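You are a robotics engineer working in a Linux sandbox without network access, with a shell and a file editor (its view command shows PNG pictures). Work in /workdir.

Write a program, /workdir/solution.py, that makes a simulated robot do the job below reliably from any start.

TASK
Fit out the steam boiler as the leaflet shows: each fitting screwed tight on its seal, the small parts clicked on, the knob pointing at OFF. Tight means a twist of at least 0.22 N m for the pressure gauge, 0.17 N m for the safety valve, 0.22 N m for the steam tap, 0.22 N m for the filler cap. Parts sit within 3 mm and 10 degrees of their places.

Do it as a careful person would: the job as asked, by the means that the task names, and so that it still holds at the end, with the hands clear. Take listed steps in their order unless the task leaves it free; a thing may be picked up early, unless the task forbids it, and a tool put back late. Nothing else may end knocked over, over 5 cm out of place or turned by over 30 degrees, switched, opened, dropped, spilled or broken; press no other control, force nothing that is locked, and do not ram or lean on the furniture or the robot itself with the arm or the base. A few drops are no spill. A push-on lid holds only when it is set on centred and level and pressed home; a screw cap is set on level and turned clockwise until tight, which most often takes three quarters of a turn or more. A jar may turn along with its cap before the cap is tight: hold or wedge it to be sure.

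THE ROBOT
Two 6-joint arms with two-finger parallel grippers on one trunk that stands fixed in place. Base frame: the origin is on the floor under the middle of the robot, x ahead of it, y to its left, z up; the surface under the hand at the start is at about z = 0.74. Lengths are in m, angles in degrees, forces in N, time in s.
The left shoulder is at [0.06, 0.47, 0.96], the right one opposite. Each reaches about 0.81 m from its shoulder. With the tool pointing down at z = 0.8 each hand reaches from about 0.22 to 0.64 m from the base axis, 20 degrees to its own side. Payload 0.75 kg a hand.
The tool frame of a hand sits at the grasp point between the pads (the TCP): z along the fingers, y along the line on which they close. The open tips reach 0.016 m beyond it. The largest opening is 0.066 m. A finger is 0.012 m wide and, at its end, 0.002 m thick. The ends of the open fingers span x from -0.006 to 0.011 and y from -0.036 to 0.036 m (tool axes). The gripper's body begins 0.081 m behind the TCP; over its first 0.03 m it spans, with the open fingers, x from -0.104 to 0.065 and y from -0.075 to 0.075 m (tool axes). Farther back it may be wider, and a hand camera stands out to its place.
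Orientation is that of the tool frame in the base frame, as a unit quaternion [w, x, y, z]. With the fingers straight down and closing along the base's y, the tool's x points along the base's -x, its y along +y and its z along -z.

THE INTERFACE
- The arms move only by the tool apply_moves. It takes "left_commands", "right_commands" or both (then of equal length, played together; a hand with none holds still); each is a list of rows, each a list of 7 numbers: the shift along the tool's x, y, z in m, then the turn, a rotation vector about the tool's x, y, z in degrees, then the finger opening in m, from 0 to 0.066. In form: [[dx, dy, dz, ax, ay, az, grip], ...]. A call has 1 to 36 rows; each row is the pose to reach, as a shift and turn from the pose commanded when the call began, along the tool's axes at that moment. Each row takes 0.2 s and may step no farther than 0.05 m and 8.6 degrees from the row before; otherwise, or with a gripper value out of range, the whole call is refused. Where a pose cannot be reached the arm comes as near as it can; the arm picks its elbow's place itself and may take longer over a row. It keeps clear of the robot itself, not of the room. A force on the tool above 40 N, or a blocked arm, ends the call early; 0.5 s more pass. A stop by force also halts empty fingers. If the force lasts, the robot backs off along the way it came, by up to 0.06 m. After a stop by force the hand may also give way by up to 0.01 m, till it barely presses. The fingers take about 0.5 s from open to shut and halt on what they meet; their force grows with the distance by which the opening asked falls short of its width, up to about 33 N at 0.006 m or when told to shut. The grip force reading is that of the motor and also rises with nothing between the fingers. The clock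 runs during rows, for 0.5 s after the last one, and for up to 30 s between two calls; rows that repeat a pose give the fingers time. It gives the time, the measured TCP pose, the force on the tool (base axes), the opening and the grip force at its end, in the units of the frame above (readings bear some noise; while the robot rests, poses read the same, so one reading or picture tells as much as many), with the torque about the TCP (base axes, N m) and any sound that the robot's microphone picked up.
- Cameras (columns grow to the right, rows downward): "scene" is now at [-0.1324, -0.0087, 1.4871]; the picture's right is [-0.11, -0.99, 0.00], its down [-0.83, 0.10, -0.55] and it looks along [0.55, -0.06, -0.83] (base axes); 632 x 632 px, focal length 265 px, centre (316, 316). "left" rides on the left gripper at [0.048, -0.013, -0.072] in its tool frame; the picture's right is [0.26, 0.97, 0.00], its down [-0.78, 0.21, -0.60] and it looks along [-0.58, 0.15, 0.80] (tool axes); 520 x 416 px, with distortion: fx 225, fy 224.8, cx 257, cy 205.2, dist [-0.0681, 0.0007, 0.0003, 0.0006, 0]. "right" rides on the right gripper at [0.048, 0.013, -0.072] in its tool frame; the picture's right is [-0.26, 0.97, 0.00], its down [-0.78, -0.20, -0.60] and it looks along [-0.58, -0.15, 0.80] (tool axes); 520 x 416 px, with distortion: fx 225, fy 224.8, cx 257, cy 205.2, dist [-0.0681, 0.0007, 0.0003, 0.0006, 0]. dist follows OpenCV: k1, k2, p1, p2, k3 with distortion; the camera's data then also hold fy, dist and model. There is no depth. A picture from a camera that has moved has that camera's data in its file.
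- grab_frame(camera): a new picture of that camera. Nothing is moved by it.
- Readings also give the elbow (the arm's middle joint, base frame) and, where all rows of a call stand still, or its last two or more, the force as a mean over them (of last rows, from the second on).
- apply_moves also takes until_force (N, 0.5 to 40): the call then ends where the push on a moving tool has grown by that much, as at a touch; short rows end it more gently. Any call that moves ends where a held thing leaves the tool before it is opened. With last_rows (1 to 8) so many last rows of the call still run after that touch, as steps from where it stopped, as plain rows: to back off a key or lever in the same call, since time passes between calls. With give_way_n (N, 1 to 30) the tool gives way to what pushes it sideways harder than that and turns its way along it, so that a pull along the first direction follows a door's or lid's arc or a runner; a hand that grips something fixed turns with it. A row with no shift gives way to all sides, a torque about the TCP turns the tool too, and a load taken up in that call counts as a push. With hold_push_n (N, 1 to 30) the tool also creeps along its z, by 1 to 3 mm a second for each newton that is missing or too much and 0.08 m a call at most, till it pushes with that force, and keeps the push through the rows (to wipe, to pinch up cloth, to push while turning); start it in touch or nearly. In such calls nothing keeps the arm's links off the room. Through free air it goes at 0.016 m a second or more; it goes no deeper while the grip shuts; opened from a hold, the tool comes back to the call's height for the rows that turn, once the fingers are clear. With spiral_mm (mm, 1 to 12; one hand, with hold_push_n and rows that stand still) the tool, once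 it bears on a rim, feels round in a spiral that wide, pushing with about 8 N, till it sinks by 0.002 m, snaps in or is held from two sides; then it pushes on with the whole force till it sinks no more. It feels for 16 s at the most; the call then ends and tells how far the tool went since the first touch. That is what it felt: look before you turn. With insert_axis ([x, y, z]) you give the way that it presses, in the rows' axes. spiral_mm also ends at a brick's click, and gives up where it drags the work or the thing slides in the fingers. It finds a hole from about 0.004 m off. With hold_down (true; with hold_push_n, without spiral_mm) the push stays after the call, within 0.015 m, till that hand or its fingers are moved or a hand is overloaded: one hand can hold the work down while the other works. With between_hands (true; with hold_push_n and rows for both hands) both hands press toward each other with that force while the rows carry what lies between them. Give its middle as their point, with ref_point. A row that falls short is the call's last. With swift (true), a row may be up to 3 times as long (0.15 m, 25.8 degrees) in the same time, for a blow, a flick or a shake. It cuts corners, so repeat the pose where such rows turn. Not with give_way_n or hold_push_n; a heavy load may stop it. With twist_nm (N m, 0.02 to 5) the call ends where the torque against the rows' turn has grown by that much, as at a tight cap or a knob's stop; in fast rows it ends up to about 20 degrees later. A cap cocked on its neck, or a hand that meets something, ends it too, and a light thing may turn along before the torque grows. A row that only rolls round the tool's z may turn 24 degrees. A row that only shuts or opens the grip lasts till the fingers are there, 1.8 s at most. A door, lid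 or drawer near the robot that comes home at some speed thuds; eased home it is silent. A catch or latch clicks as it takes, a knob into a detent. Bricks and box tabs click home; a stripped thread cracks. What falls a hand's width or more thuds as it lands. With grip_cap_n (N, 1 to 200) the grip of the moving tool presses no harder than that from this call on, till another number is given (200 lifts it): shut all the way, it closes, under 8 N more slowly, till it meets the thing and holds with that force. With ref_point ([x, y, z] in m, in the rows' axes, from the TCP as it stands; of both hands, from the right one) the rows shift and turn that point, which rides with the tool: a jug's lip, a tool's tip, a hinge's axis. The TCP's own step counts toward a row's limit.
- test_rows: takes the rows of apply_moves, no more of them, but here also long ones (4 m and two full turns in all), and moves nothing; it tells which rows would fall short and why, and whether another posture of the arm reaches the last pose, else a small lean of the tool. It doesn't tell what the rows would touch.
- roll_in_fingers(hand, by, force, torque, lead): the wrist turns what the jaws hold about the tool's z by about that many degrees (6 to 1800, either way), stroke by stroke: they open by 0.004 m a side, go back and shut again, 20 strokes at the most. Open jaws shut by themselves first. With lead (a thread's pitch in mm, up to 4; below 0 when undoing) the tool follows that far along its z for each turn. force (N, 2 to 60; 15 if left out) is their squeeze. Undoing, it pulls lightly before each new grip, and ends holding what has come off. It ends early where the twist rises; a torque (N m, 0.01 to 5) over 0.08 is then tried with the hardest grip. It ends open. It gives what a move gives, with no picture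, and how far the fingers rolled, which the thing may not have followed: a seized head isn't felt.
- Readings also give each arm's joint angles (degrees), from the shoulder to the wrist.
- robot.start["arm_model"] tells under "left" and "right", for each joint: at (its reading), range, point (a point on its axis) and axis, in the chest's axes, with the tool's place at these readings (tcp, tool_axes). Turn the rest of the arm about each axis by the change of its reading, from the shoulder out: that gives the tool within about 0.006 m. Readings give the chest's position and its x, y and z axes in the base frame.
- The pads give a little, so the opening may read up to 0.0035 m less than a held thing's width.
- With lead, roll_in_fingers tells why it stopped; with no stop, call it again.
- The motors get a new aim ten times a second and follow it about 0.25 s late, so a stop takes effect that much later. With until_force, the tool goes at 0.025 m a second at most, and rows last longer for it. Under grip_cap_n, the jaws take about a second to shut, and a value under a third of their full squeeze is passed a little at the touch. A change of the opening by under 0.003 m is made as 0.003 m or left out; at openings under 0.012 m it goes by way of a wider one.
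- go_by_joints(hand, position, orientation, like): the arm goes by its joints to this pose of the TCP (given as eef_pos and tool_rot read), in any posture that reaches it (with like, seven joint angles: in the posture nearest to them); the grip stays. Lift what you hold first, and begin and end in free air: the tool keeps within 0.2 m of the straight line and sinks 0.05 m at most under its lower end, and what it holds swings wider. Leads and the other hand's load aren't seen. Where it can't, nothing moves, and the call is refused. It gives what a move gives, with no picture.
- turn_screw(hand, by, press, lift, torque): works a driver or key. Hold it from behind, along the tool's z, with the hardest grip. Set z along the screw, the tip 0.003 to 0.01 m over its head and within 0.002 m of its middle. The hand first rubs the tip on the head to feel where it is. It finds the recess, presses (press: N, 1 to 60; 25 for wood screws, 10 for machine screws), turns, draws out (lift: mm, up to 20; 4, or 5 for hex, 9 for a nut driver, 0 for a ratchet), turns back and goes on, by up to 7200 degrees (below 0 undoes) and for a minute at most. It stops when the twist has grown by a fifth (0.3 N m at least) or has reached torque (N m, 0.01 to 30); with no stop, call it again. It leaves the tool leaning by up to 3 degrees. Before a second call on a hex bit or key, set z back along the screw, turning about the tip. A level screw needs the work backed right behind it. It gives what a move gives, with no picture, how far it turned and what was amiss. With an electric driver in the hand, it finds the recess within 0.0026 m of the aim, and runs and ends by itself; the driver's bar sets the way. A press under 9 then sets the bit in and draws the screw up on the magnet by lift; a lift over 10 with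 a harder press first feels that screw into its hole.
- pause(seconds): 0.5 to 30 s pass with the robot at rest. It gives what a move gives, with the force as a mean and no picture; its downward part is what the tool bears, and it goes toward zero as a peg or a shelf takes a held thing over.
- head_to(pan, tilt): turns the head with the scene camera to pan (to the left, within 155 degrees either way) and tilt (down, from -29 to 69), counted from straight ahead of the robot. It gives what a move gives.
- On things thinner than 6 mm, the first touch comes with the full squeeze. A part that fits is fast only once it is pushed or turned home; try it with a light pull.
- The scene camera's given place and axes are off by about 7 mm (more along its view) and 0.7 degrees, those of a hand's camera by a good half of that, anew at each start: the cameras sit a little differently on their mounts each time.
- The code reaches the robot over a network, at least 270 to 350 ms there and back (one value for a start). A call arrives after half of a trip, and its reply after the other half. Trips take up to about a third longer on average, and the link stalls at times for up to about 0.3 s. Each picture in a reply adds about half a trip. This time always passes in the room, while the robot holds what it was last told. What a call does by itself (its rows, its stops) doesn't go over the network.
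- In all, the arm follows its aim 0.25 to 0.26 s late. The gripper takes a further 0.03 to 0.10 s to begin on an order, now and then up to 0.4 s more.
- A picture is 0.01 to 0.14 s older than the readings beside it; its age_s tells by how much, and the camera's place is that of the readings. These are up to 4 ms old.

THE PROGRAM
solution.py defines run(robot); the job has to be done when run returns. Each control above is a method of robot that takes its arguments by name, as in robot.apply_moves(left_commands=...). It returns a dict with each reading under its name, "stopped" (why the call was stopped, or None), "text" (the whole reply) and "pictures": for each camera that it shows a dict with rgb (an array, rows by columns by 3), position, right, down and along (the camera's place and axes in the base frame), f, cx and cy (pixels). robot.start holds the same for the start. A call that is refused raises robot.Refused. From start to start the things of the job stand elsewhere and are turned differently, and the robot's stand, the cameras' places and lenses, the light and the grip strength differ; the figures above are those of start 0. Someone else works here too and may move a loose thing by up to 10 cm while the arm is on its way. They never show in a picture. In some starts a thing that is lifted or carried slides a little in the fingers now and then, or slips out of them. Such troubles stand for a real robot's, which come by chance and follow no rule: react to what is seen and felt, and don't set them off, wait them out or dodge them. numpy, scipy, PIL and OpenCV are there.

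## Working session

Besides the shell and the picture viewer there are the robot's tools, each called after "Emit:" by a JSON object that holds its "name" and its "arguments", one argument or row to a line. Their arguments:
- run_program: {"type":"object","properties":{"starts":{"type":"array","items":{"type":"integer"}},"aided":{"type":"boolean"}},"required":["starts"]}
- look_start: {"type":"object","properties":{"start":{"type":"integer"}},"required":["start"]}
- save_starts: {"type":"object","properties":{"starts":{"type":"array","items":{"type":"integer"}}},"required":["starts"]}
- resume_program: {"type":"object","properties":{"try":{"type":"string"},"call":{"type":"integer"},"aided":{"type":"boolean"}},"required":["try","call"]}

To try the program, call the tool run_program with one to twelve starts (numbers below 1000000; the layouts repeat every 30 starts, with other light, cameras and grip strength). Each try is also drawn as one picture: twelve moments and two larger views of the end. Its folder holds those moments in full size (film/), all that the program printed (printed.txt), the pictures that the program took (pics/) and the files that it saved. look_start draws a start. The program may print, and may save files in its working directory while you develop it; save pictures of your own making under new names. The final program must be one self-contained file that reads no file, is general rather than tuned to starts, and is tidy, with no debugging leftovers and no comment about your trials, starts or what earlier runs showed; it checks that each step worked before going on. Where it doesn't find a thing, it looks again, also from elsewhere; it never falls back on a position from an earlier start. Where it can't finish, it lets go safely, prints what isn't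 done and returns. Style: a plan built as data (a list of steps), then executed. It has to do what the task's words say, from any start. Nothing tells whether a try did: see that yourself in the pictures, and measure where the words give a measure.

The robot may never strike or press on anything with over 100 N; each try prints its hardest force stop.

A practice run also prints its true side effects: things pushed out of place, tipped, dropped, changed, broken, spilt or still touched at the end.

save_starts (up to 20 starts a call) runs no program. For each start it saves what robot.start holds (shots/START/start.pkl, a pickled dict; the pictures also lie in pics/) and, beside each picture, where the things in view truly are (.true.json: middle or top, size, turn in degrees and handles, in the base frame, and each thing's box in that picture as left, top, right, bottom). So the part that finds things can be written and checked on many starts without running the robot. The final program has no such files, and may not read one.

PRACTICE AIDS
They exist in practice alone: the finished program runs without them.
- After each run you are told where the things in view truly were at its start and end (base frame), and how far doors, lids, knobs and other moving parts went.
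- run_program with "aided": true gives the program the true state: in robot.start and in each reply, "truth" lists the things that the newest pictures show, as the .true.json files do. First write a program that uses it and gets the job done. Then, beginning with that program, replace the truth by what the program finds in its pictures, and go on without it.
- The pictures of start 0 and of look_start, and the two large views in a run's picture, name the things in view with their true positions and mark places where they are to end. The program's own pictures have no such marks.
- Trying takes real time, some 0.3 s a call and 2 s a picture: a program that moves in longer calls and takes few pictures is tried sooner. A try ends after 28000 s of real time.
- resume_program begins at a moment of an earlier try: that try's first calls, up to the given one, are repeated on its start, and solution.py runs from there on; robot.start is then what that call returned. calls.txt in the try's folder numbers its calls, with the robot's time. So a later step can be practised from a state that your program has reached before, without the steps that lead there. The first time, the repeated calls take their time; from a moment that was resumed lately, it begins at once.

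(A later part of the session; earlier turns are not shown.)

```bash
cd /workdir; grep -n "    def \|^class \|^def " src/g_world.py src/h_moves.py src/e_vision.py src/d_solids.py; sed -n '/    def rest_doubt/,$p' src/g_world.py; sed -n 75,200p src/h_moves.py
```

```text
src/g_world.py:15:def from_above(side, point, tilt=0.0, azimuth=0.0, roll=0.0):
src/g_world.py:21:def on_peg(thing, T, tilt=25):
src/g_world.py:25:def on_site(thing, T):
src/g_world.py:29:def lies_flat(thing, T):
src/g_world.py:33:def leaning(ring):
src/g_world.py:38:class World:
src/g_world.py:41:    def __init__(self, robot):
src/g_world.py:54:    def mount(self, side, errors):
src/g_world.py:57:    def stand(self, side, errors):
src/g_world.py:63:    def camera(self, view, errors=None):
src/g_world.py:68:    def boiler_at(self, errors):
src/g_world.py:72:    def boiler(self):
src/g_world.py:75:    def adopt(self, errors, doubt):
src/g_world.py:80:    def calibrate(self, targets, search_with=(), least=0.25):
src/g_world.py:98:    def finger_targets(self, view):
src/g_world.py:102:    def boiler_target(self, view):
src/g_world.py:106:    def calibrate_mount(self, view):
src/g_world.py:111:    def calibrate_on_boiler(self, view, searching=False):
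src/g_world.py:115:    def calibrate_afresh(self, views):
src/g_world.py:121:    def calibrate_colours(self, views):
src/g_world.py:134:    def find_fixtures(self, picture):
src/g_world.py:140:        def place(x, height):
src/g_world.py:143:        def locate(shapes, xs, ys, height, turn_doubt):
src/g_world.py:157:    def refit_leaflet(self, views):
src/g_world.py:159:        def place(x):
src/g_world.py:170:    def placed(self, without=()):
src/g_world.py:175:    def bulks(self, without=()):
src/g_world.py:179:    def hand_bodies(self, view, without=()):
src/g_world.py:185:    def bodies(self, view, without=()):
src/g_world.py:193:    def floor(self, xy):
src/g_world.py:205:    def look(self, arm):
src/g_world.py:212:    def sharpness(self, view, camera, points, distance):
src/g_world.py:226:    def coverage(self, views, points, distance):
src/g_world.py:229:    def balls(self, arm):
src/g_world.py:233:    def vantage(self, arm, points, worth, distance, bulks, unlike=()):
src/g_world.py:254:    def refine(self, thing, T, views, doubt, shape=None, reaches=(6, 5, 4, 3, 2, 2)):
src/g_world.py:262:    def best_spin(self, thing, T, views, shape):
src/g_world.py:272:    def floors(self, xy, radius):
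src/g_world.py:276:    def peg_seats(self, thing):
src/g_world.py:280:    def uneven(self, thing, T):
src/g_world.py:287:    def rest_doubt(self, thing, T, spread, swing):
src/g_world.py:293:    def grounded(self, thing, T, rest):
src/g_world.py:304:    def sightings(self, thing, colour, height, backdrops):
src/g_world.py:319:    def try_at(self, thing, T, backdrops, pivot=None, part=None):
src/g_world.py:331:        def overlap(poses):
src/g_world.py:349:    def leads(self, thing, backdrops):
src/g_world.py:366:    def claim(self, thing, backdrops):
src/g_world.py:375:    def identify(self, views):
src/g_world.py:392:    def follow_board(self, views):
src/g_world.py:407:    def review(self, views):
src/h_moves.py:10:class Mover(World):
src/h_moves.py:13:    def rest_posture(self, side):
src/h_moves.py:16:    def go(self, arm, q, bulks=None):
src/h_moves.py:23:    def travel(self, arm, q, bulks):
src/h_moves.py:40:    def sweep(self, arm, points, worth, views, distance, most, bulks):
src/h_moves.py:52:    def field(self, side):
src/h_moves.py:58:    def survey(self):
src/h_moves.py:96:    def find(self, thing, places=()):
src/e_vision.py:8:def material_maps(rgb):
src/e_vision.py:33:class View:
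src/e_vision.py:36:    def __init__(self, picture, tint=1.0):
src/e_vision.py:44:    def balance(self, tint):
src/e_vision.py:49:    def project(self, points):
src/e_vision.py:57:    def rays(self, pixels):
src/e_vision.py:63:    def contains(self, pixels, border=4):
src/e_vision.py:66:    def cells(self, pixels, cell=1):
src/e_vision.py:71:    def likeness(self, materials, pixels):
src/e_vision.py:75:class Backdrop:
src/e_vision.py:79:    def __init__(self, view, bodies):
src/e_vision.py:93:    def evidence(self, points, materials):
src/e_vision.py:100:    def overlap(self, shape, poses):
src/e_vision.py:109:def search(score, covariance, seeds=None, rounds=8):
src/e_vision.py:126:class Outline:
src/e_vision.py:129:    def __init__(self, view, shape, T, others, reach):
src/e_vision.py:153:    def match(self, view, tangent, side, inner, outer, reach):
src/e_vision.py:178:    def support(self):
src/e_vision.py:186:def fit(targets, covariance, x=None, reaches=(6, 5, 4, 3, 2, 2)):
src/e_vision.py:216:def agreement(outlines):
src/e_vision.py:221:def vary(T, centre, x):
src/d_solids.py:8:class Solid:
src/d_solids.py:11:    def __init__(self, rings, material):
src/d_solids.py:30:    def moved(self, T):
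src/d_solids.py:33:    def hit(self, eye, rays):
src/d_solids.py:41:    def outline(self, eye):
src/d_solids.py:48:def lathe(material, profile, at=(0, 0), sides=24, phase=0.0, frame=None):
src/d_solids.py:57:def drum(material, radius, low, high, chamfer=0.0, **placing):
src/d_solids.py:62:def loft(material, *sections):
src/d_solids.py:68:def block(material, x, y, z):
src/d_solids.py:72:def washer(material, inner, outer, height, pieces=18):
src/d_solids.py:80:def within_cone(centres, radii, rays):
src/d_solids.py:86:class Shape:
src/d_solids.py:89:    def __init__(self, *solids):
src/d_solids.py:98:    def skin(self):
src/d_solids.py:118:def cast(bodies, rays):
    def rest_doubt(self, thing, T, spread, swing):
        """How far a resting thing may be from T, in the order of vary(); on level ground its tilt is known."""
        uneven, lying = self.uneven(thing, T), abs(T[2, 2]) < 0.8
        tipping = 8 if thing.is_ring and (uneven or tilt_of(T) > 8) else 4 if uneven else 2 if lying else 0.3
        return np.array([spread, spread, (4 if uneven else 2) * MM, tipping, tipping, swing if lying else 0.1, 10])

    def grounded(self, thing, T, rest):
        """T at the height of a peg's seat, or of a resting pose if the ground is even, or else over the ground."""
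        if on_peg(thing, T, 8):
            return shift(*T[:2, 3], TABLE + PEG_SEAT)
        if on_site(thing, T):
            return T
        if self.uneven(thing, T):
            foot = min(apply(T, thing.shape.corners), key=lambda corner: corner[2])
            return above(T, max(0, self.floors(foot[:2], 0.006).min() - foot[2]))
        return above(T, apply(rest, thing.middle)[2] - apply(T, thing.middle)[2])

    def sightings(self, thing, colour, height, backdrops):
        """The places where most views show a patch of one of the thing's colours, that high over the ground."""
        points = np.dstack([GRID, self.floor(GRID) + height])
        seen = weight = 0
        for backdrop in backdrops:
            local = apply(inverse(self.camera(backdrop.view)), points)
            shows, likeness = backdrop.evidence(local, colour)
            shows = (shows == 1) / (norm(local, axis=-1) ** 2 + 0.05) * 0.1
            seen, weight = seen + shows * likeness, weight + shows
        size = 0.4 * thing.shape.radius / CELL
        near, wide = (cv2.GaussianBlur(seen / (weight + 0.15), (0, 0), size * k) for k in (1, 2.5))
        response = near - 0.7 * wide
        peaks = (response == cv2.dilate(response, np.ones((2 * int(2 * size) + 3,) * 2))) & (response > 0.06)
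        return GRID[peaks][np.argsort(-response[peaks])[:4]]

    def try_at(self, thing, T, backdrops, pivot=None, part=None):
        """The merit of the best pose for the thing resting about as at T, turned anyhow round a pivot, and that pose."""
        shape, tilt = thing.whole, tilt_of(T)
        probes = apply(T, shape.centre) + 0.6 * shape.radius * np.vstack([np.eye(3), -np.eye(3)[:2]])
        shown = [self.coverage([backdrop.view], probes, 0.1).mean() for backdrop in backdrops]
        backdrops = [backdrops[i] for i in np.argsort(shown)[::-1][:3] if shown[i] > 0.15 * max(shown)]
        if not backdrops:
            return 0.0, None
        views, lying = [backdrop.view for backdrop in backdrops], 20 < tilt < 160
        pivot = thing.middle if pivot is None else pivot
        backs = [inverse(self.camera(view)) for view in views]

        def overlap(poses):
            return np.mean([backdrop.overlap(part or shape, back @ poses) for backdrop, back in zip(backdrops, backs)], 0)

        yaws, spins = range(0, 360 if lying else 1, 20), range(0, thing.period or 1, 90 if lying else 15)
        seeds = np.array([(0, 0, 0, 0, 0, yaw, spin) for yaw in yaws for spin in spins], float)
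        doubt = self.rest_doubt(thing, T, 0.002 + 0.12 * shape.radius, 12)
        x, score = search(lambda x: overlap(vary(T, pivot, x)), np.diag(doubt) ** 2, seeds)
        best, reaches = (0.0, None), (24, 24, 18, 18, 12, 6, 4) if shape.radius > 0.08 else (6, 4)
        credit = thing.credit * on_site(thing, T) - thing.habit * (abs(tilt - thing.tilts[0]) > 20)
        for flip in (0, 180)[:1 + lying]:
            if (score > 0.1 or credit > 0) and best[0] < SURE:
                found, _ = self.refine(thing, vary(T, pivot, x + flip * np.eye(7)[5]), views, doubt, shape, reaches)
                found = self.best_spin(thing, found, views, shape)
                found, outlines = self.refine(thing, found, views, doubt, shape, (4, 3, 2))
                merit = agreement(outlines) + 0.3 * overlap(found[None])[0] + credit
                best = max(best, (merit, self.grounded(thing, found, T)), key=lambda claim: claim[0])
        return best

    def leads(self, thing, backdrops):
        """Yields the poses round which a thing is to be sought, likely ones first, with the rest of what try_at takes."""
        pegs = self.peg_seats(thing)
        for T in pegs + thing.haunts + thing.expected + [above(T, 3 * MM) @ rot('y', 21) for T in pegs]:
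            yield T, thing.middle
        for T in pegs:
            yield T @ leaning(thing), inverse(leaning(thing))[:3, 3]
        for tilt, (colour, part) in product(thing.tilts, thing.clues.items()):
            patch = thing.patch(colour)
            *beside, height = apply(thing.resting(tilt, 0, 0, 0), patch)
            places = self.sightings(thing, colour, height, backdrops)
            for xy in places:
                yield thing.resting(tilt, *xy - beside, self.floor(xy)), patch, part
            for xy, lean in product(places, (28, 55, 85) * thing.is_ring):
                for floor in np.unique(self.floors(xy, thing.radius))[:2]:
                    yield thing.resting(lean, *xy, floor), patch

    def claim(self, thing, backdrops):
        """The merit of the thing's likeliest pose in these views, and that pose."""
        best = (0.0, None)
        for T, *how in self.leads(thing, backdrops):
            best = max(best, self.try_at(thing, T, backdrops, *how), key=lambda found: found[0])
            if best[0] >= SURE:
                break
        return best

    def identify(self, views):
        """Places the things that are not yet placed: the wooden ones in turn, then whichever shows best."""
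        missing = [thing for thing in self.things.values() if thing.T is None]
        for group in [[t] for t in missing if t.colour == WOOD] + [[t for t in missing if t.colour != WOOD]]:
            claims = {}
            while group:
                if len(claims) < len(group):
                    backdrops = [Backdrop(view, self.bodies(view)) for view in views]
                    claims.update({thing: self.claim(thing, backdrops) for thing in group if thing not in claims})
                winner = max(group, key=lambda thing: claims[thing][0])
                if claims[winner][0] < LIKELY:
                    break
                winner.T = claims.pop(winner)[1]
                group.remove(winner)
                claims = {thing: (merit, T) for thing, (merit, T) in claims.items() if T is None or norm(
                    apply(T, thing.middle) - winner.centre) > 0.7 * (thing.shape.radius + winner.shape.radius)}

    def follow_board(self, views):
        """Follows the seal board, which shifts at a touch, and the rings that still sit on its pegs."""
        board, riders = self.things['seal board'], [thing for thing in self.placed() if on_peg(thing, thing.T, 8)]
        if board.T is None or self.coverage(views, board.centre[None], 0.2)[0] < 0.5:
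            return
        riders = [ring for ring in riders if norm(gap(ring.T, self.peg_seats(ring)[0])[:3]) < 0.015]
        for ring in riders:
            ring.T = None
        board.whole = laden(board, riders)
        merit, T = self.try_at(board, board.T, [Backdrop(view, self.bodies(view, [board])) for view in views])
        if merit > LIKELY and abs(gap(T, board.T)[5]) < 40:
            board.T = T
        for ring in riders:
            ring.T = self.peg_seats(ring)[0]

    def review(self, views):
        """Places anew whatever these views show not to be where it was, and what is missing."""
        self.follow_board(views)
        gone = {}
        for thing in self.placed():
            if not thing.fitted and self.coverage(views, thing.centre[None], 0.2)[0] > 0.9:
                backdrops = [Backdrop(view, self.bodies(view, [thing])) for view in views]
                merit, T = self.try_at(thing, thing.T, backdrops)
                if merit < LIKELY:
                    gone[thing], thing.T = thing.T, None
                elif norm(apply(T, thing.middle) - thing.centre) > 0.006:
                    thing.T = T
        self.identify(views)
        for thing, T in gone.items():
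            thing.T = T if thing.T is None else thing.T
            own = [view for view in views if view.side == side and view.shows_boiler]
            for distance in (0.3, 0.24, 0.22, 0.2, 0.2, 0.24, 0.24):
                if len(own) < 5:
                    marks, bulks = apply(self.boiler, BOILER_MARKS.centres), self.bulks() + [TABLE_CLUTTER]
                    self.go(arm, self.vantage(arm, marks + 0.005 * UP, np.ones(len(marks)), distance, bulks, own)[1], bulks)
                    views.append(self.look(arm))
                    own += [views[-1]] * self.calibrate_on_boiler(views[-1], searching=len(own) < 4)
            if len(own) < 4:
                raise Trouble(f'the {side} camera cannot make out the boiler')
            self.calibrate_colours(own)
            points, worth = self.field(side)
            self.sweep(arm, points, worth * (points[:, 2] < 0.8), views, 0.3, 7, bulks)
        self.calibrate_afresh(views)
        self.refit_leaflet(views)
        self.identify(views)
        for arm in list(self.arms.values())[::-1] * 2:
            if any(thing.T is None for thing in self.things.values()):
                points, worth = self.field(arm.side)
                self.sweep(arm, points, worth * (points[:, 2] < 0.8), views, 0.2, 4, self.bulks() + [TABLE_CLUTTER])
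                self.identify(views)

    def find(self, thing, places=()):
        """Looks for a thing round where it was and the other places where it may be, then farther and farther off."""
        bulks, views = self.bulks() + [TABLE_CLUTTER, BOILER_CLUTTER.moved(self.boiler)], []
        places = [self.boiler[:3, 3] if thing.T is None else thing.centre, *places]
        thing.expected, thing.T = [] if thing.T is None else [thing.T], None
        arms = sorted(self.arms.values(), key=lambda arm: norm(places[-1] - SHOULDER[arm.side]))
        for radius, distance, most in ((0.06, 0.19, 3), (0.15, 0.22, 3), (0.3, 0.26, 4), (2, 0.26, 7), (2, 0.2, 8)):
            for arm in arms:
                if thing.T is not None:
                    return
                points, worth = self.field(arm.side)
                off, count = norm(points[:, None, :2] - np.array(places)[:, :2], axis=2).min(1), len(views)
                self.sweep(arm, points, worth * (off < radius), views, distance, most, bulks)
                if len(views) > count:
                    self.review(views)
        if thing.T is None:
            raise Hopeless(f'the {thing.name} is nowhere to be seen')
```

```bash
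cd /workdir; cat src/e_vision.py; sed -n 1,36p src/g_world.py; sed -n '/    def refine/,/    def floors/p' src/g_world.py; cat mk.sh; cat e29.py 2>/dev/null || cat dev/e29.py
```

```text
# ---------------------------------------------------------------------------- fitting shapes to pictures

TONES = np.array([(1 / 3, 1 / 3, 1 / 3), (1, -1, 0), (0.5, 0.5, -1)])


def material_maps(rgb):
    """For each material, how much each pixel looks like it, from 0 to 255."""
    r, g, b = cv2.split(cv2.GaussianBlur(rgb.astype(np.float32) / 255, (0, 0), 0.7))
    high, low = np.maximum(np.maximum(r, g), b), np.minimum(np.minimum(r, g), b)
    scale = high + 0.06
    red = ramp((r - g - np.maximum(g - b, 0)) / scale, 0.18, 0.36)
    yellow = (g - b) / (g + 0.03)
    gleam = ramp(g / scale, 0.82, 0.88) * ramp(yellow, 0.08, 0.18) * ramp(r, 0.8, 0.95)
    golden = ramp(yellow, 0.41, 0.55) * (r > 0.9 * g) * (r < 2.2 * g)
    brass = np.maximum(golden, gleam)
    colourless = ramp((high - low + 0.5 * (r - b)) / scale, 0.42, 0.24)
    brown = ramp((r - b) / scale, 0.15, 0.3) * (1 - red) * (1 - brass) * (r > g)
    level = np.quantile(r[brown > 0.9], 0.5) if (brown > 0.9).any() else 0.5
    level = np.clip(level, 0.38, 0.62)
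    grey = colourless * ramp(high, 0.13, 0.24)
    dark = np.maximum(ramp(high, 0.27, 0.17), ramp(high / cv2.blur(scale, (15, 15)), 0.72, 0.52))
    black = np.maximum(colourless * ramp(high, 0.75, 0.45), 0.8 * dark * (1 - brass) * (1 - red))
    maps = {RED: red, GREEN: ramp((g - np.maximum(r, b)) / scale, 0.05, 0.22), BLUE: ramp((b - r) / scale, 0.25, 0.45),
            BRASS: brass, STEEL: grey, GREY: grey, DECK: grey, BLACK: black,
            WHITE: colourless * ramp(low, 0.5, 0.72), PALE: colourless * ramp(low / level, 0.7, 0.95),
            WOOD: np.minimum(brown * ramp(r / level, 1.25, 1.5) + gleam * (1 - golden), 1),
            VAGUE: 0.35 + 0.65 * grey, HOLE: 0 * r, NOTHING: brown * (1 - black)}
    return np.array([(maps[material] * 255).astype(np.uint8) for material in range(NOTHING + 1)])


class View:
    """One picture and the lens that took it."""

    def __init__(self, picture, tint=1.0):
        self.raw = np.asarray(picture['rgb'])
        self.size = np.array(self.raw.shape[1::-1])
        self.focal = np.array([picture['f'], picture.get('fy', picture['f'])])
        self.middle = np.array([picture['cx'], picture['cy']])
        self.distortion = picture.get('dist', np.zeros(5))
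        self.balance(tint)

    def balance(self, tint):
        """Takes out a colour cast, given as its ratio of red to blue."""
        self.rgb = np.clip(self.raw * tint ** np.array([-0.5, 0, 0.5]), 0, 255).astype(np.uint8, order='C')
        self.maps = material_maps(self.rgb)

    def project(self, points):
        x, y = np.moveaxis(points[..., :2] / np.maximum(points[..., 2:], 1e-3), -1, 0)
        k1, k2, p1, p2 = self.distortion[:4]
        square = np.minimum(x * x + y * y, 3.6)
        radial = 1 + square * (k1 + k2 * square)
        return np.stack([x * radial + 2 * p1 * x * y + p2 * (square + 2 * x * x),
                         y * radial + 2 * p2 * x * y + p1 * (square + 2 * y * y)], -1) * self.focal + self.middle

    def rays(self, pixels):
        rays = np.c_[(pixels - self.middle) / self.focal, np.ones(len(pixels))]
        for _ in range(8):
            rays[:, :2] += (pixels - self.project(rays)) / self.focal
        return unit(rays)

    def contains(self, pixels, border=4):
        return ((pixels > border) & (pixels < self.size - 1 - border)).all(-1)

    def cells(self, pixels, cell=1):
        """Row and column indices of the cells that hold these pixels."""
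        index = ((np.clip(pixels, 0, self.size - 1) + 0.5) / cell).astype(int)
        return index[..., 1], index[..., 0]

    def likeness(self, materials, pixels):
        return self.maps[(materials, *self.cells(pixels))] / 255


class Backdrop:
    """What the known bodies hide in a view, and which colours they account for."""
    CELL = 4

    def __init__(self, view, bodies):
        columns, rows = -(-view.size // self.CELL)
        pixels = (np.mgrid[:rows, :columns][::-1].reshape(2, -1).T + 0.5) * self.CELL - 0.5
        distance, material = (a.reshape(rows, columns) for a in cast(bodies, view.rays(pixels)))
        self.view, self.distance = view, distance
        colourless = [STEEL, GREY, DECK, BLACK, WHITE, PALE, VAGUE]
        self.fresh = np.array([cv2.erode((~np.isin(material, colourless if kind in colourless else kind))
                                         .astype(np.float32), np.ones((3, 3))) for kind in range(NOTHING + 1)])
        self.fresh[PALE, material == WHITE] = 0.7  # a dial may stand in front of the leaflet
        deck = cv2.erode((material == DECK).astype(np.uint8), np.ones((3, 3))) > 0
        if deck.any():  # on the boiler's even top, whatever is much darker or lighter stands out
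            light = view.rgb[view.cells(pixels)].max(1).reshape(rows, columns)
            self.fresh[colourless] += deck * (np.abs(light / (np.median(light[deck]) + 1) - 0.88) > 0.28)

    def evidence(self, points, materials):
        """For points in the camera's frame: whether each would show, and whether its material shows there."""
        pixels = self.view.project(points)
        cells = self.view.cells(pixels, self.CELL)
        shows = self.view.contains(pixels) & (self.distance[cells] > norm(points, axis=-1) * 0.95 - 0.004)
        return shows * self.fresh[(materials, *cells)], self.view.likeness(materials, pixels)

    def overlap(self, shape, poses):
        """How well the shape, at each pose, covers pixels of its own colours: 1 at best, 0 where unseen."""
        points, normals, materials = shape.skin
        points = apply(poses, points)
        facing = np.maximum(-(normals @ np.swapaxes(poses[:, :3, :3], 1, 2) * unit(points)).sum(-1), 0)
        shows, likeness = self.evidence(points, materials)
        return (facing * shows * (likeness - 0.35) / 0.65).sum(1) / (facing.sum(1) + 1e-9)


def search(score, covariance, seeds=None, rounds=8):
    """The parameters that score best near any of the seeds, bred from the best so far in ever smaller steps."""
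    rng = np.random.default_rng(0)
    root = np.linalg.cholesky(covariance)
    seeds = np.zeros((1, len(root))) if seeds is None else seeds
    kept = np.c_[np.zeros(seeds.shape), seeds, score(seeds)]
    for i in range(rounds):
        young = np.resize(kept, (max(160, 3 * len(kept)), kept.shape[1]))
        z, seed = np.split(young[:, :-1], 2, axis=1)
        z += rng.normal(size=z.shape) * (rng.random(z.shape) < 0.6) * 1.2 * 0.7 ** i
        young[:, -1] = score(seed + z @ root.T) - 0.006 * (z ** 2).sum(1)
        kept = np.vstack([kept, young])
        kept = kept[np.argsort(-kept[:, -1])[:max(4, 32 >> i // 2)]]
    z, seed = np.split(kept[0, :-1], 2)
    return seed + root @ z, kept[0, -1]


class Outline:
    """The open outline of a shape in a view, and the picture's edges that lie nearest to it."""

    def __init__(self, view, shape, T, others, reach):
        eye = -T[:3, 3] @ T[:3, :3]
        edges = [solid.outline(eye) for solid in shape.solids]
        inner = np.repeat([solid.material for solid in shape.solids], [len(edge[0]) for edge in edges])
        start, end, outward = (np.vstack(column) for column in zip(*edges))
        start, end, outward = apply(T, start), apply(T, end), outward @ T[:3, :3].T
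        lengths = norm(np.cross(unit(start), unit(end)), axis=1) * view.focal[0]
        marks = np.arange(1.0, lengths.sum(), max(2.5, lengths.sum() / 700))
        i = np.searchsorted(np.cumsum(lengths), marks)
        points = end[i] + ((np.cumsum(lengths)[i] - marks) / lengths[i])[:, None] * (start - end)[i]
        framed = view.contains(view.project(points)) & (points[:, 2] > 0.55 * norm(points[:, :2], axis=1))
        points, i = points[framed], i[framed]
        side = unit(np.cross(points, (end - start)[i]))
        side *= np.sign((side * outward[i]).sum(1) + 1e-12)[:, None] / view.focal[0]
        rays = np.vstack([unit(unit(points) + k * side) for k in (-1.5, 0.3, 1.5)])
        distance, material = (a.reshape(3, -1) for a in cast([(shape, T)] + others, rays))
        depth = norm(points, axis=1)
        alone = (material[1] == material[2]) | (material[1] == VAGUE)
        open_ = (material[0] == inner[i]) & (material[2] != inner[i]) & alone \
            & (distance[1] > depth - 0.0015) & (distance[2] > depth - 0.006)
        self.points, self.count = points[open_], open_.sum()
        if self.count:
            self.match(view, unit(end - start)[i][open_], side[open_], inner[i][open_], material[2][open_], reach)

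    def match(self, view, tangent, side, inner, outer, reach):
        pixels = view.project(self.points)
        along = unit(view.project(self.points + 1e-4 * tangent) - pixels)
        across = along[:, ::-1] * [1, -1]
        across *= np.sign(((view.project(self.points + 0.02 * side) - pixels) * across).sum(1))[:, None]
        steps = np.arange(-reach - 2, reach + 2.01, 0.5)
        line = pixels[:, None] + steps[:, None] * across[:, None]
        tones = sum(cv2.remap(view.rgb, (line + k * along[:, None]).astype(np.float32), None, cv2.INTER_CUBIC,
                              borderMode=cv2.BORDER_REPLICATE) / 765 for k in (-0.8, 0, 0.8)) @ TONES.T
        slope = norm(tones[:, 2:] - tones[:, :-2], axis=2)
        before, here, after = slope[:, 2:-4], slope[:, 3:-3], slope[:, 4:-2]
        fall = [maps[:, :-8] - maps[:, 8:] for maps in (view.likeness(m[:, None], line) for m in (inner, outer))]
        contrast = np.clip(np.maximum(fall[0], 0.5 * (fall[0] - fall[1])) + 0.5 * (inner == VAGUE)[:, None], 0, 1)
        merit = here / (here + 0.08) * (0.4 + 0.6 * contrast) * np.exp(-0.5 * (steps[4:-4] / (0.8 * reach)) ** 2)
        merit *= (here >= before) & (here > after)
        best = np.arange(self.count), merit.argmax(1)
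        a, b, c = before[best], here[best], after[best]
        self.offset = steps[4:-4][best[1]] + 0.25 * np.clip((a - c) / (a - 2 * b + c - 1e-9), -2, 2)
        self.weight = (merit[best] > 0) * b ** 2 / (b ** 2 + 0.04 ** 2) * (0.4 + 0.6 * contrast[best])
        moves = [np.broadcast_to(axis, self.points.shape) for axis in np.eye(3)]
        moves += [np.radians(np.cross(axis, self.points)) for axis in np.eye(3)]
        self.rates = np.stack([((view.project(self.points + 1e-6 * move) - pixels) * across).sum(1) * 1e6
                               for move in moves], 1)

    @property
    def support(self):
        """How many points of the outline lie on an edge of the right colours."""
        return (self.weight * np.exp(-(self.offset / 1.2) ** 2)).sum() if self.count else 0.0


VIEW_DOUBT = np.diag([0.15 * MM] * 3 + [0.07] * 3) ** 2


def fit(targets, covariance, x=None, reaches=(6, 5, 4, 3, 2, 2)):
    """Moves parameters till outlines lie on edges. A target is (view, shape, place, other bodies), where
    place(x) is the shape's pose in that view. Returns the parameters, their covariance and the outlines."""
    prior = np.linalg.inv(covariance)
    x = np.zeros(len(prior)) if x is None else x
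    probe = np.sqrt(np.diag(covariance)) * 1e-3
    for reach in reaches:
        outlines, terms = [], []
        for view, shape, place, others in targets:
            poses = place(np.vstack([x, x + np.diag(probe)]))
            outlines.append(Outline(view, shape, poses[0], others, reach))
            if outlines[-1].count > 5:
                moves = poses[1:] @ inverse(poses[0])
                terms.append((outlines[-1], np.c_[moves[:, :3, 3], turn_of(moves[:, :3, :3])].T / probe))
        twists = [np.zeros(6) for _ in terms]
        for width in (0.8, 0.5, 0.35, 0.3):
            information, pull, sums = prior.copy(), -prior @ x, []
            for (outline, chain), twist in zip(terms, twists):
                weight = outline.weight / (1 + ((outline.rates @ twist - outline.offset) / (width * reach)) ** 2) ** 2
                H, g = outline.rates.T @ (weight[:, None] * outline.rates), outline.rates.T @ (weight * outline.offset)
                soften = np.linalg.inv(np.eye(6) + H @ VIEW_DOUBT)
                sums.append((soften @ H, soften @ g))
                information += chain.T @ sums[-1][0] @ chain
                pull += chain.T @ sums[-1][1]
            step = np.linalg.solve(information, pull)
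            twists = [chain @ step + VIEW_DOUBT @ (g - H @ chain @ step) for (_, chain), (H, g) in zip(terms, sums)]
        x = x + step
    return x, np.linalg.inv(information), outlines


def agreement(outlines):
    """The share of the outlines that the pictures bear out."""
    return sum(outline.support for outline in outlines) / (sum(outline.count for outline in outlines) + 10)


def vary(T, centre, x):
    """T turned about its own z by x[6], then nudged by x[:6] about a centre given in its own frame."""
    return nudge(T, x[..., :6], apply(T, centre)) @ rot('z', x[..., 6])


# ---------------------------------------------------------------------------- what is known of the scene

# The unknowns of the calibration, with their usual sizes: for each arm its joint offsets, its camera's
# mount and its footing; then the height and tilt of the robot's stand, and the boiler's shift and turn.
ARM_DOUBT = [1.0, 0.6, 0.6, 3.0, 2.0, 3.5] + [3.5 * MM] * 3 + [0.35] * 3 + [1.5 * MM] * 3 + [0.15] * 2
DOUBT = np.diag(ARM_DOUBT * 2 + [2 * MM, 0.3, 0.3, 0.012, 0.012, 1.2]) ** 2
OWN = {'left': slice(0, 17), 'right': slice(17, 34)}
CELL = 0.004
FAINT, LIKELY, SURE = 0.26, 0.38, 0.72
GRID = np.stack(np.meshgrid(np.arange(0.235, 0.83, CELL), np.arange(-0.66, 0.66, CELL), indexing='ij'), -1)


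def from_above(side, point, tilt=0.0, azimuth=0.0, roll=0.0):
    """A tool pose pointing down at a point, leaning outward from the shoulder or by an azimuth from that."""
    outward = heading(np.asarray(point) - SHOULDER[side])
    return shift(*np.moveaxis(point, -1, 0)) @ rot('z', outward + azimuth) @ rot('y', 180 - tilt) @ rot('z', roll)


def on_peg(thing, T, tilt=25):
    return thing.is_ring and tilt_of(T) < tilt and abs(T[2, 3] - TABLE - PEG_SEAT - MM) < 0.006


def on_site(thing, T):
    return not thing.is_ring and tilt_of(T) < 10 and any(norm(gap(T, haunt)[:3]) < 0.005 for haunt in thing.haunts)


def lies_flat(thing, T):
    return thing.is_ring and tilt_of(T) < 25


def leaning(ring):
    """The pose, from its seat, of a ring that leans on its peg with the far edge on the board."""
    return shift(0, -0.008, 0) @ rot('x', np.degrees(np.arcsin(min(0.0127 / ring.radius, 0.92))))

    def refine(self, thing, T, views, doubt, shape=None, reaches=(6, 5, 4, 3, 2, 2)):
        """The pose near T at which the thing's outline lies on the pictures' edges, and how well it does."""
        shape, centre = shape or thing.shape, thing.middle
        scenes = [(view, inverse(self.camera(view)), self.bodies(view, [thing])) for view in views]
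        x, _, outlines = fit([(view, shape, lambda x, back=back: back @ vary(T, centre, x), others)
                              for view, back, others in scenes], np.diag(doubt) ** 2, reaches=reaches)
        return vary(T, centre, x), outlines

    def best_spin(self, thing, T, views, shape):
        """T turned about its axis to where a spout, a mark or a corner shows."""
        period = thing.period or 1
        spins = T @ rot('z', wrap(np.arange(0, period, 90 if thing.colour == WOOD else 15), period))
        lowest = np.array([thing.lowest(spin) for spin in spins])
        spins = spins[lowest > lowest.max() - 0.003]
        scenes = [(view, inverse(self.camera(view)), self.bodies(view, [thing])) for view in views]
        return T if len(spins) == 1 else max(spins, key=lambda spin: sum(
            Outline(view, shape, back @ spin, others, 3).support for view, back, others in scenes))

    def floors(self, xy, radius):
#!/bin/bash
# usage: mk.sh experiment.py  -> builds solution.py from src + recorder + experiment
cd /workdir && cat src/[a-y]_*.py dev/rec.py dev/hlp.py dev/$1 > solution.py && python3 -c "import ast;ast.parse(open('solution.py').read())"
def main(robot):
    global TRIES;TRIES=4
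    simple(fresh(robot),plan=PLAN[:10])
```

```bash
cd /workdir; cat dev/rec.py dev/off.py; sed -n '/    def look/,/    def sharpness/p' src/g_world.py; sed -n '/    def home_in/,/    def creep/p' src/b_arm.py | head -60
```

```text
import pickle, time, traceback
np.set_printoptions(precision=2, suppress=True, linewidth=200)
LOG=[]
class Rec:
    def __init__(s,r): s._r=r;s.start=r.start;s.Refused=r.Refused;s.last=r.start;s.truth={};LOG.append(('start',{},s._strip(r.start)))
    def _strip(s,o):
        d={k:v for k,v in o.items() if k!='pictures'}
        t=o.get('truth') or []
        if isinstance(t,dict): t=t.get('things',[])
        for a in t: s.truth[a['name']]=a
        if 'time' in o: s.time=o['time']
        d['pictures']={c:{k:v for k,v in p.items() if k!='rgb'} for c,p in o.get('pictures',{}).items()};return d
    def __getattr__(s,n):
        def f(**k):
            o=getattr(s._r,n)(**k);LOG.append((n,k,s._strip(o)));s.last=o
            if o.get('stopped') and 'left the tool' not in o['stopped'] and 'torque grew' not in o['stopped'] or 'out of reach' in o['text']: print('!!',ncalls(),(o.get('stopped') or str(extra(o)))[:90])
            return o
        return f
def extra(o): return [l for l in o['text'].split('\n') if not l.startswith(('left_','right_','chest','head pan','time','left joints allow','right joints allow'))]
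def note(tag,**k): LOG.append(('note:'+tag,k,{}))
import builtins
say=builtins.print
TRACE=open('trace.txt','w')
def print(*a,**k): say(*a,**k,file=TRACE,flush=True)
def run(robot):
    try: main(Rec(robot))
    except Exception: say(traceback.format_exc()[-1000:]);print(traceback.format_exc())
    finally: pickle.dump(LOG,open('log.pkl','wb'))
TN=lambda n:n.replace('blue stopper','blue outlet stopper').replace(' lens',' lamp lens')
def ncalls(): return sum(1 for n,_,_ in LOG if not n.startswith('note') and n!='start')+Rec.base
Rec.base=0
def save(W,tag):
    d=dict(tints=W.tints,errors=W.errors,doubt=W.doubt,boiler_guess=W.boiler_guess,leaflet=W.leaflet,call=ncalls(),truth=W.robot.truth,
        things={n:(t.T,t.fitted) for n,t in W.things.items()},arms={s:(a.aim,a.in_step,a.lean,a.grip,a.held and (a.held.name,a.grasp.index),a.in_hand) for s,a in W.arms.items()},
        first={s:(dict(rgb=v.raw,f=v.focal[0],fy=v.focal[1],cx=v.middle[0],cy=v.middle[1],dist=v.distortion),None) for s,v in W.first_views.items()})
    pickle.dump(d,open('ck_%s.pkl'%tag,'wb'));print('ck',tag,d['call'])
def load(W,path):
    d=pickle.load(open('/workdir/runs/%s/ck_%s.pkl'%tuple(path.split(':')),'rb'));W.adopt(d['errors'],d['doubt']);W.boiler_guess,W.leaflet=d['boiler_guess'],d['leaflet'];Rec.base=d['call'];W.tints=d.get('tints',W.tints)
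    if hasattr(W.robot,'truth'): W.robot.truth={**d['truth'],**W.robot.truth}
    for n,(T,f) in d['things'].items(): W.things[n].T,W.things[n].fitted=T,f
    for s,a in W.arms.items(): a.aim,a.in_step,a.lean,a.grip,h,a.in_hand=d['arms'][s];a.held=h and W.things[h[0]];a.grasp=h and W.grasp_at(a.held.holds,h[1])
    for s,(p,m) in d['first'].items(): v=W.first_views[s]=View(p,W.tints[s]);v.side,v.width,v.held,v.window=s,WIDE,None,None
import sys
VERBOSE=False;CUR=[''];MERIT=[0]
E6=np.array([1e3,1e3,1e3,1,1,1])
def hook(cls,name):
    def deco(f):
        old=getattr(cls,name);setattr(cls,name,lambda *a,**k:f(old,*a,**k))
    return deco
def tr(W,n): t=W.robot.truth.get(TN(n),{});return '%s y%s t%s'%(t.get('centre'),t.get('yaw'),t.get('tilt'))
def sounds(arm): return [l[:50] for l in extra(arm.reply) if l.strip() and 'stops so far' not in l][:2] or ''
def caller(n=3): return sys._getframe(n).f_code.co_name
@hook(Handler,'merit')
def _(old,W,th,T,v,outs):
    m=old(W,th,T,v,outs);MERIT.append(round(float(m),2));note('fit',kind=caller(),name=th.name,T=T,agree=agreement(outs),merit=m,errors=W.errors,boiler=W.boiler,side=v.side);return m
@hook(Handler,'check_hand')
def _(old,W,arm,v):
    MERIT.clear();n=arm.held.name
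    try: old(W,arm,v)
    except Trouble: print('   unseen c%d w%.1f'%(ncalls(),arm.width*1e3),MERIT,tr(W,n));raise
@hook(Handler,'take')
def _(old,W,th,g):
    print(' take %s c%d %s hold %d lean %.0f'%(th.name,ncalls(),g.arm.side,th.holds.index(g.hold),angle_between((th.T@g.tool)[:3,2],-UP)),tr(W,th.name));old(W,th,g)
    print('  held c%d w%.1f g%.0f'%(ncalls(),g.arm.width*1e3,g.arm.reply[g.arm.side+'_grasp_force']),MERIT,(gap(g.arm.in_hand@g.tool@pose(g.point),pose(g.point))*E6).round(1),tr(W,th.name))
@hook(Handler,'set_down')
def _(old,W,arm,place,**k):
    th=arm.held;old(W,arm,place,**k);print('  set c%d'%ncalls(),(th.centre*1e3).round(),'t%.0f'%angle_between(th.T[:3,2],UP),tr(W,th.name))
@hook(Handler,'sight')
def _(old,W,arm,site,rest):
    T=old(W,arm,site,rest);e=-arm.error(T,arm.in_hand[:3,3])*E6;note('sight',e=e,name=arm.held.name,in_hand=arm.in_hand)
    if e[2]<rest[2,3]*0+[s.entry-s.rest for s in FITTING if s.part==arm.held.name][0]+8: print('   sight c%d'%ncalls(),e.round(1)[:5],MERIT,tr(W,arm.held.name))
    return T
@hook(Arm,'sink')
def _(old,arm,T,p,**k):
    c=ncalls();left=old(arm,T,p,**k);who=caller()
    if who in('insert','slip_over','shove'): print('  sink c%d n%d'%(ncalls(),ncalls()-c),(-arm.error(T,p)*E6).round(1)[:5],'w%.1f F%.0f'%(arm.width*1e3,norm(arm.force)),tr(arm,CUR[0]),sounds(arm))
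    return left
@hook(Arm,'rub')
def _(old,arm,T,p):
    c=ncalls();R=old(arm,T,p);print('  rub n%d'%(ncalls()-c),(gap(R,T)[:2]*1e3).round(1));return R
@hook(Arm,'push')
def _(old,s,T,p,*a,**k):
    c=s.clicks;n=ncalls();left=old(s,T,p,*a,**k);print('  push c%d n%d left %.1f click %d'%(ncalls(),ncalls()-n,left*1e3,s.clicks-c),s.side[0],'lean %.0f'%angle_between(s.tool[:3,2],-UP),(s.error(T,p)[:2]*1e3).round(1),tr(s,CUR[0]));return left
@hook(Handler,'inspect')
def _(old,W,arm,th,site):
    T=old(W,arm,th,site);print('  seat c%d'%ncalls(),(T[:3,3]*1e3).round(1),'tilt %.1f head %.0f'%(angle_between(T[:3,2],UP),heading(T[:3,0])),tr(W,th.name));return T
@hook(Fitter,'best_stroke')
def _(old,W,th,*a):
    g,stroke=old(W,th,*a)
    if caller()!='look_over': print('  strokes c%d'%ncalls(),g.arm.side,stroke,'lean %.0f'%angle_between(g.tool[:3,2],-UP),caller())
    return g,stroke
@hook(Fitter,'wrench')
def _(old,W,th,g,T,*r,**k):
    e=old(W,th,g,T,*r,**k);print('  turn %.0f'%e[0],e[1],tr(W,CUR[0])[15:]);return e
@hook(Fitter,'twists')
def _(old,W,g,T,stroke):
    L=[]
    try:
        for t in old(W,g,T,stroke): L.append(round(float(t),2));yield t
    finally: print('  twists w%.0f'%(g.arm.width*1e3),L,tr(W,CUR[0])[15:])
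@hook(Handler,'shove')
def _(old,W,th,sh,**k):
    print('  shove',th.name,'c%d t%.0f'%(ncalls(),W.robot.time),(apply(th.T,th.shape.centre)*1e3).round(),'tilt %.0f'%angle_between(th.T[:3,2],UP),tr(W,th.name),'%.1f %s %s way %.0f h%.0f'%(sh.cost,sh.pusher.arm.side,'rake' if sh.pusher.width else 'tips',heading(sh.way),(apply(sh.tool,sh.pusher.end)[2]-TABLE)*1e3));old(W,th,sh,**k)
"""offline world: W,V=world(run,ck); V(call) -> view"""
from lib import *
TN=lambda n:n.replace('blue stopper','blue outlet stopper').replace(' lens',' lamp lens')
def world(run,ck='survey',base=0):
    L,P=pics(run);d=pickle.load(open('/workdir/runs/%s/ck_%s.pkl'%((run,ck) if ':' not in ck else tuple(ck.split(':'))),'rb'))
    class R: start=L[0][2]
    W=Fitter(R());W.adopt(d['errors'],d['doubt']);W.boiler_guess,W.leaflet=d['boiler_guess'],d['leaflet'];W.tints=d.get('tints',W.tints)
    for n,(T,f) in d['things'].items(): W.things[n].T,W.things[n].fitted=T,f
    for s,(p,m) in d['first'].items(): v=W.first_views[s]=View(p);v.side,v.width,v.held,v.window=s,WIDE,None,None
    W.cnt=np.cumsum([not n.startswith('note') and n!='start' for n,_,_ in L])+base;W.L,W.P=L,P
    def V(c):
        i,cam,p,last,tr=[p for p in P if W.cnt[p[0]]<=int(c) and p[1]!='scene'][-1];arm=W.arms[cam];arm.take_reading(last)
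        v=View(p,W.tints[cam]);v.side,v.read,v.width,v.held,v.in_hand,v.window,v.truth,v.call=cam,arm.read,arm.width,None,None,None,tr,W.cnt[i];return v
    return W,V
def show(W,v,th,T,label='',size=250):
    o=Outline(v,th.shape,inverse(W.camera(v))@T,W.hand_bodies(v),2);h=size/2
    uv=v.project(apply(inverse(W.camera(v))@T,th.shape.corners));lo,hi=uv.min(0),uv.max(0);m=(lo+hi)/2;k=h/(max((hi-lo).max(),30)*.9)
    im=cv2.warpAffine(v.rgb[:,:,::-1].copy(),np.array([[k,0,h-k*m[0]],[0,k,h-k*m[1]]]),(size,size),flags=cv2.INTER_CUBIC)
    if o.count:
        for q,g in zip(v.project(o.points),o.weight*(np.abs(o.offset)<.8)): cv2.circle(im,tuple(((q-m)*k+h).round().astype(int)),1,(255,255,0) if g>.25 else (255,0,255),-1)
    im=np.ascontiguousarray(im[::-1,::-1]);cv2.putText(im,label,(3,14),0,.5,(255,255,255),1);return im
def brief(th,T): return None if T is None else '%s t%.0f h%.0f'%((apply(T,th.shape.centre)*1e3).round(),tilt_of(T),heading(T[:3,2]))
    def look(self, arm):
        view = View(self.robot.grab_frame(camera=arm.side)['pictures'][arm.side], self.tints[arm.side])
        view.side, view.read, view.width = arm.side, arm.read, arm.width
        view.held, view.in_hand, view.window = arm.held, arm.in_hand, None
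        self.last_views[arm.side] = view
        return view

    def sharpness(self, view, camera, points, distance):
    def home_in(self, T, point, across):
        """Comes down on T till a point on the tool is no farther off sideways than that, or a few steps at that
        height have not got it there."""
        heights = []
        while len(heights) < 18 and np.sum(np.less(heights, 3 * MM)) < 10 and self.force[2] < STRAIN:
            error = self.error(T, point)
            heights.append(-error[2])
            if heights[-1] < MM and norm(error[:2]) < across:
                return
            if heights[-1] > 3 * MM and len(heights) > 4 and heights[-5] - heights[-1] < 1.2 * MM:
                break
            drop = np.clip(0.65 * heights[-1], 0, (6 if heights[-1] > 0.012 else 3.5) * MM) * (heights[-1] > 0.6 * MM)
            (self.step_down if heights[-1] > 4 * MM and self.q[2] > STRETCHED else self.inch)(error, drop, point)
        if self.error(T, point)[2] < -4 * MM:
            raise Trouble(f'something is in the way of the {self.side} hand')

    def sink(self, T, point, patience=3):
        """Sinks toward T till it is there or bears lightly on something; returns the height left."""
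        heights = [-self.error(T, point)[2]]
        while heights[-1] > 0.5 * MM and self.force[2] < STRAIN \
                and (len(heights) <= patience or heights[-1 - patience] - heights[-1] > 1.5 * MM):
            self.inch(self.error(T, point), np.clip(heights[-1], 1.2 * MM, 2.5 * MM), point)
            heights.append(-self.error(T, point)[2])
        return heights[-1]

    def creep(self, goal, point):
```

```bash
cd /workdir; cat dev/hlp.py | head -70; cat dev/lib.py; ls runs | tail -30 | tr '\n' ' '
```

```text
def fresh(robot,ck=None):
    W=Fitter(robot)
    if ck: load(W,ck)
    else: W.survey();save(W,'survey');print('missing',[n for n,t in W.things.items() if t.T is None])
    return W
def held(W): return W.arms['left' if W.arms['left'].held else 'right']
def simple(W,names=None,stop=False,limit=5500,plan=None):
    out=[];broken=set()
    for step in plan or PLAN:
        ready=step.action is Fitter.lay_ready;tag=('ready ' if ready else '')+step.part
        if (names is None or step.part in names) and not W.things[step.part].fitted and W.robot.time<limit and step.site not in broken:
            c=ncalls();print('==',tag,'t%.0f c%d'%(W.robot.time,c));CUR[0]=step.part
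            try:
                ok=W.carry_out(step)
                if ok and ncalls()>c: save(W,tag.replace(' ','_'))
                if not ok: print('FAILED',tag);attempt(W.withdraw)
            except Exception: print(traceback.format_exc());ok=False;out.append('EXC')
            if not ok and not ready: broken.add(step.site)
            if not ok or W.things[step.part].misses or ready and ncalls()>c: out.append('%s %s'%(tag,'FAILED' if not ok else '+%d'%W.things[step.part].misses))
            if stop and not ok: break
    attempt(W.withdraw);s='END t%.0f cpu %.0f c%d %s'%(W.robot.time,time.process_time(),ncalls(),'; '.join(out));say(s);print(s)
NAMES=[s.part for s in FITTING]
@hook(Handler,'pry')
def _(old,W,th,under):
    print(' pry %s c%d'%(th.name,ncalls()),tr(W,th.name),tr(W,'seal board'))
    try: old(W,th,under)
    finally: print('  pried c%d'%ncalls(),None if th.T is None else ((th.centre*1e3).round(),round(tilt_of(th.T))),tr(W,th.name),tr(W,'seal board'))
@hook(Arm,'creep')
def _(old,arm,g,p):
    far=norm((g-apply(arm.tool,p))[:2]);c=ncalls();Z=[];st=arm.step_to
    def f(*a): st(*a);Z.append(round((apply(arm.tool,p)-g)[2]*1e3))
    arm.step_to=f
    try: old(arm,g,p)
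    finally: del arm.step_to
    if far>.02: print('   creep c%d'%ncalls(),((apply(arm.tool,p)-g)*1e3).round(),Z,'F%.0f'%norm(arm.force))
@hook(Arm,'check_aim')
def _(old,arm):
    a=arm.aim;old(arm)
    if arm.aim is not a: print('   aim lost c%d'%ncalls(),caller(),(arm.aim-a).round(1))
import os;os.environ['OMP_NUM_THREADS']=os.environ['OPENBLAS_NUM_THREADS']='1'
import sys,glob,pickle,json,time
exec(''.join(open(f).read() for f in sorted(glob.glob('/workdir/src/[a-y]_*.py'))))
np.set_printoptions(precision=2,suppress=True,linewidth=200)
def getlog(run): return pickle.load(open(f'/workdir/runs/{run}/log.pkl','rb'))
def things_of(t): return {a['name']:a for a in (t.get('things',[]) if isinstance(t,dict) else t or [])}
class Lazy(dict):
    def __missing__(s,k):
        if k=='rgb': return cv2.imread(s['file'])[:,:,::-1].copy()
        raise KeyError(k)
def pics(run):
    """(index in log, camera, picture dict, last reading, truth)"""
    LOG=getlog(run);files={c:sorted(glob.glob(f'/workdir/runs/{run}/pics/*_{c}.png'),key=lambda f:int(os.path.basename(f).split('_')[0])) for c in('left','right','scene')};cnt={c:0 for c in files};out=[];last=None
    for i,(n,a,o) in enumerate(LOG):
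        if 'left_eef_pos' in o: last=o
        for c,p in o.get('pictures',{}).items():
            f=files[c][cnt[c]];cnt[c]+=1;p=dict(p);p=Lazy(p);p['file']=f;out.append((i,c,p,last,things_of(o.get('truth'))))
    return LOG,out
def overlay(v,outs,scale=3,crop=True,size=256,flip=True):
    im=cv2.resize(v.rgb[:,:,::-1].copy(),None,fx=scale,fy=scale,interpolation=cv2.INTER_CUBIC);U=[]
    for o in outs:
        if not o.count: continue
        uv=v.project(o.points);U.append(uv)
        for p,g in zip(uv,o.weight*(np.abs(o.offset)<0.8)): cv2.circle(im,tuple(np.round(((p+0.5)*scale-0.5)*8).astype(int)),7,(255,255,0) if g>0.25 else (255,0,255),-1,cv2.LINE_AA,3)
    if crop and U:
        U=np.vstack(U);a,b=U.min(0),U.max(0);m=((a+b)/2*scale).astype(int)+900;r=min(int(max((b-a).max(),20)*scale*.62),890);im=cv2.copyMakeBorder(im,900,900,900,900,0)[m[1]-r:m[1]+r,m[0]-r:m[0]+r]
    if crop: im=cv2.resize(im,(size,size),interpolation=cv2.INTER_AREA)
    return np.ascontiguousarray(im[::-1,::-1] if flip else im)
def sheet(ims,cols,out='/workdir/dev/m.png'):
    ims=list(ims)
    while len(ims)%cols: ims.append(ims[0]*0)
    cv2.imwrite(out,np.vstack([np.hstack(ims[i:i+cols]) for i in range(0,len(ims),cols)]))
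def scatter(panels,cols=3,size=(380,260),out='/tmp/m.png'):
    ims=[]
    for title,x,y in panels:
        im=np.full((size[1],size[0],3),255,np.uint8);x,y=np.asarray(x,float),np.asarray(y,float);lo=np.array([x.min(),y.min()]);hi=np.array([x.max(),y.max()])+1e-9
        f=lambda a,b:(int(10+(a-lo[0])/(hi[0]-lo[0])*(size[0]-20)),int(size[1]-10-(b-lo[1])/(hi[1]-lo[1])*(size[1]-35)))
        cv2.line(im,f(lo[0],0),f(hi[0],0),(200,200,200));cv2.line(im,f(0,lo[1]),f(0,hi[1]),(200,200,200))
        for a,b in zip(x,y): cv2.circle(im,f(a,b),2,(160,0,0),-1)
        cv2.putText(im,'%s x[%.2f %.2f] y[%.2f %.2f]'%(title,lo[0],hi[0],lo[1],hi[1]),(3,14),0,.42,(0,0,0),1);cv2.rectangle(im,(0,0),(size[0]-1,size[1]-1),(0,0,0));ims.append(im)
    sheet(ims,cols,out)
098_start190 099_start192 099_start194 099_start196 099_start198 100_start200 100_start201 100_start202 100_start203 100_start204 100_start205 100_start206 100_start207 101_start203 101_start206 101_start53 101_start56 102_start234 102_start235 102_start236 102_start237 102_start238 102_start239 103_start235 104_start240 104_start241 104_start242 104_start243 104_start244 104_start245 
```

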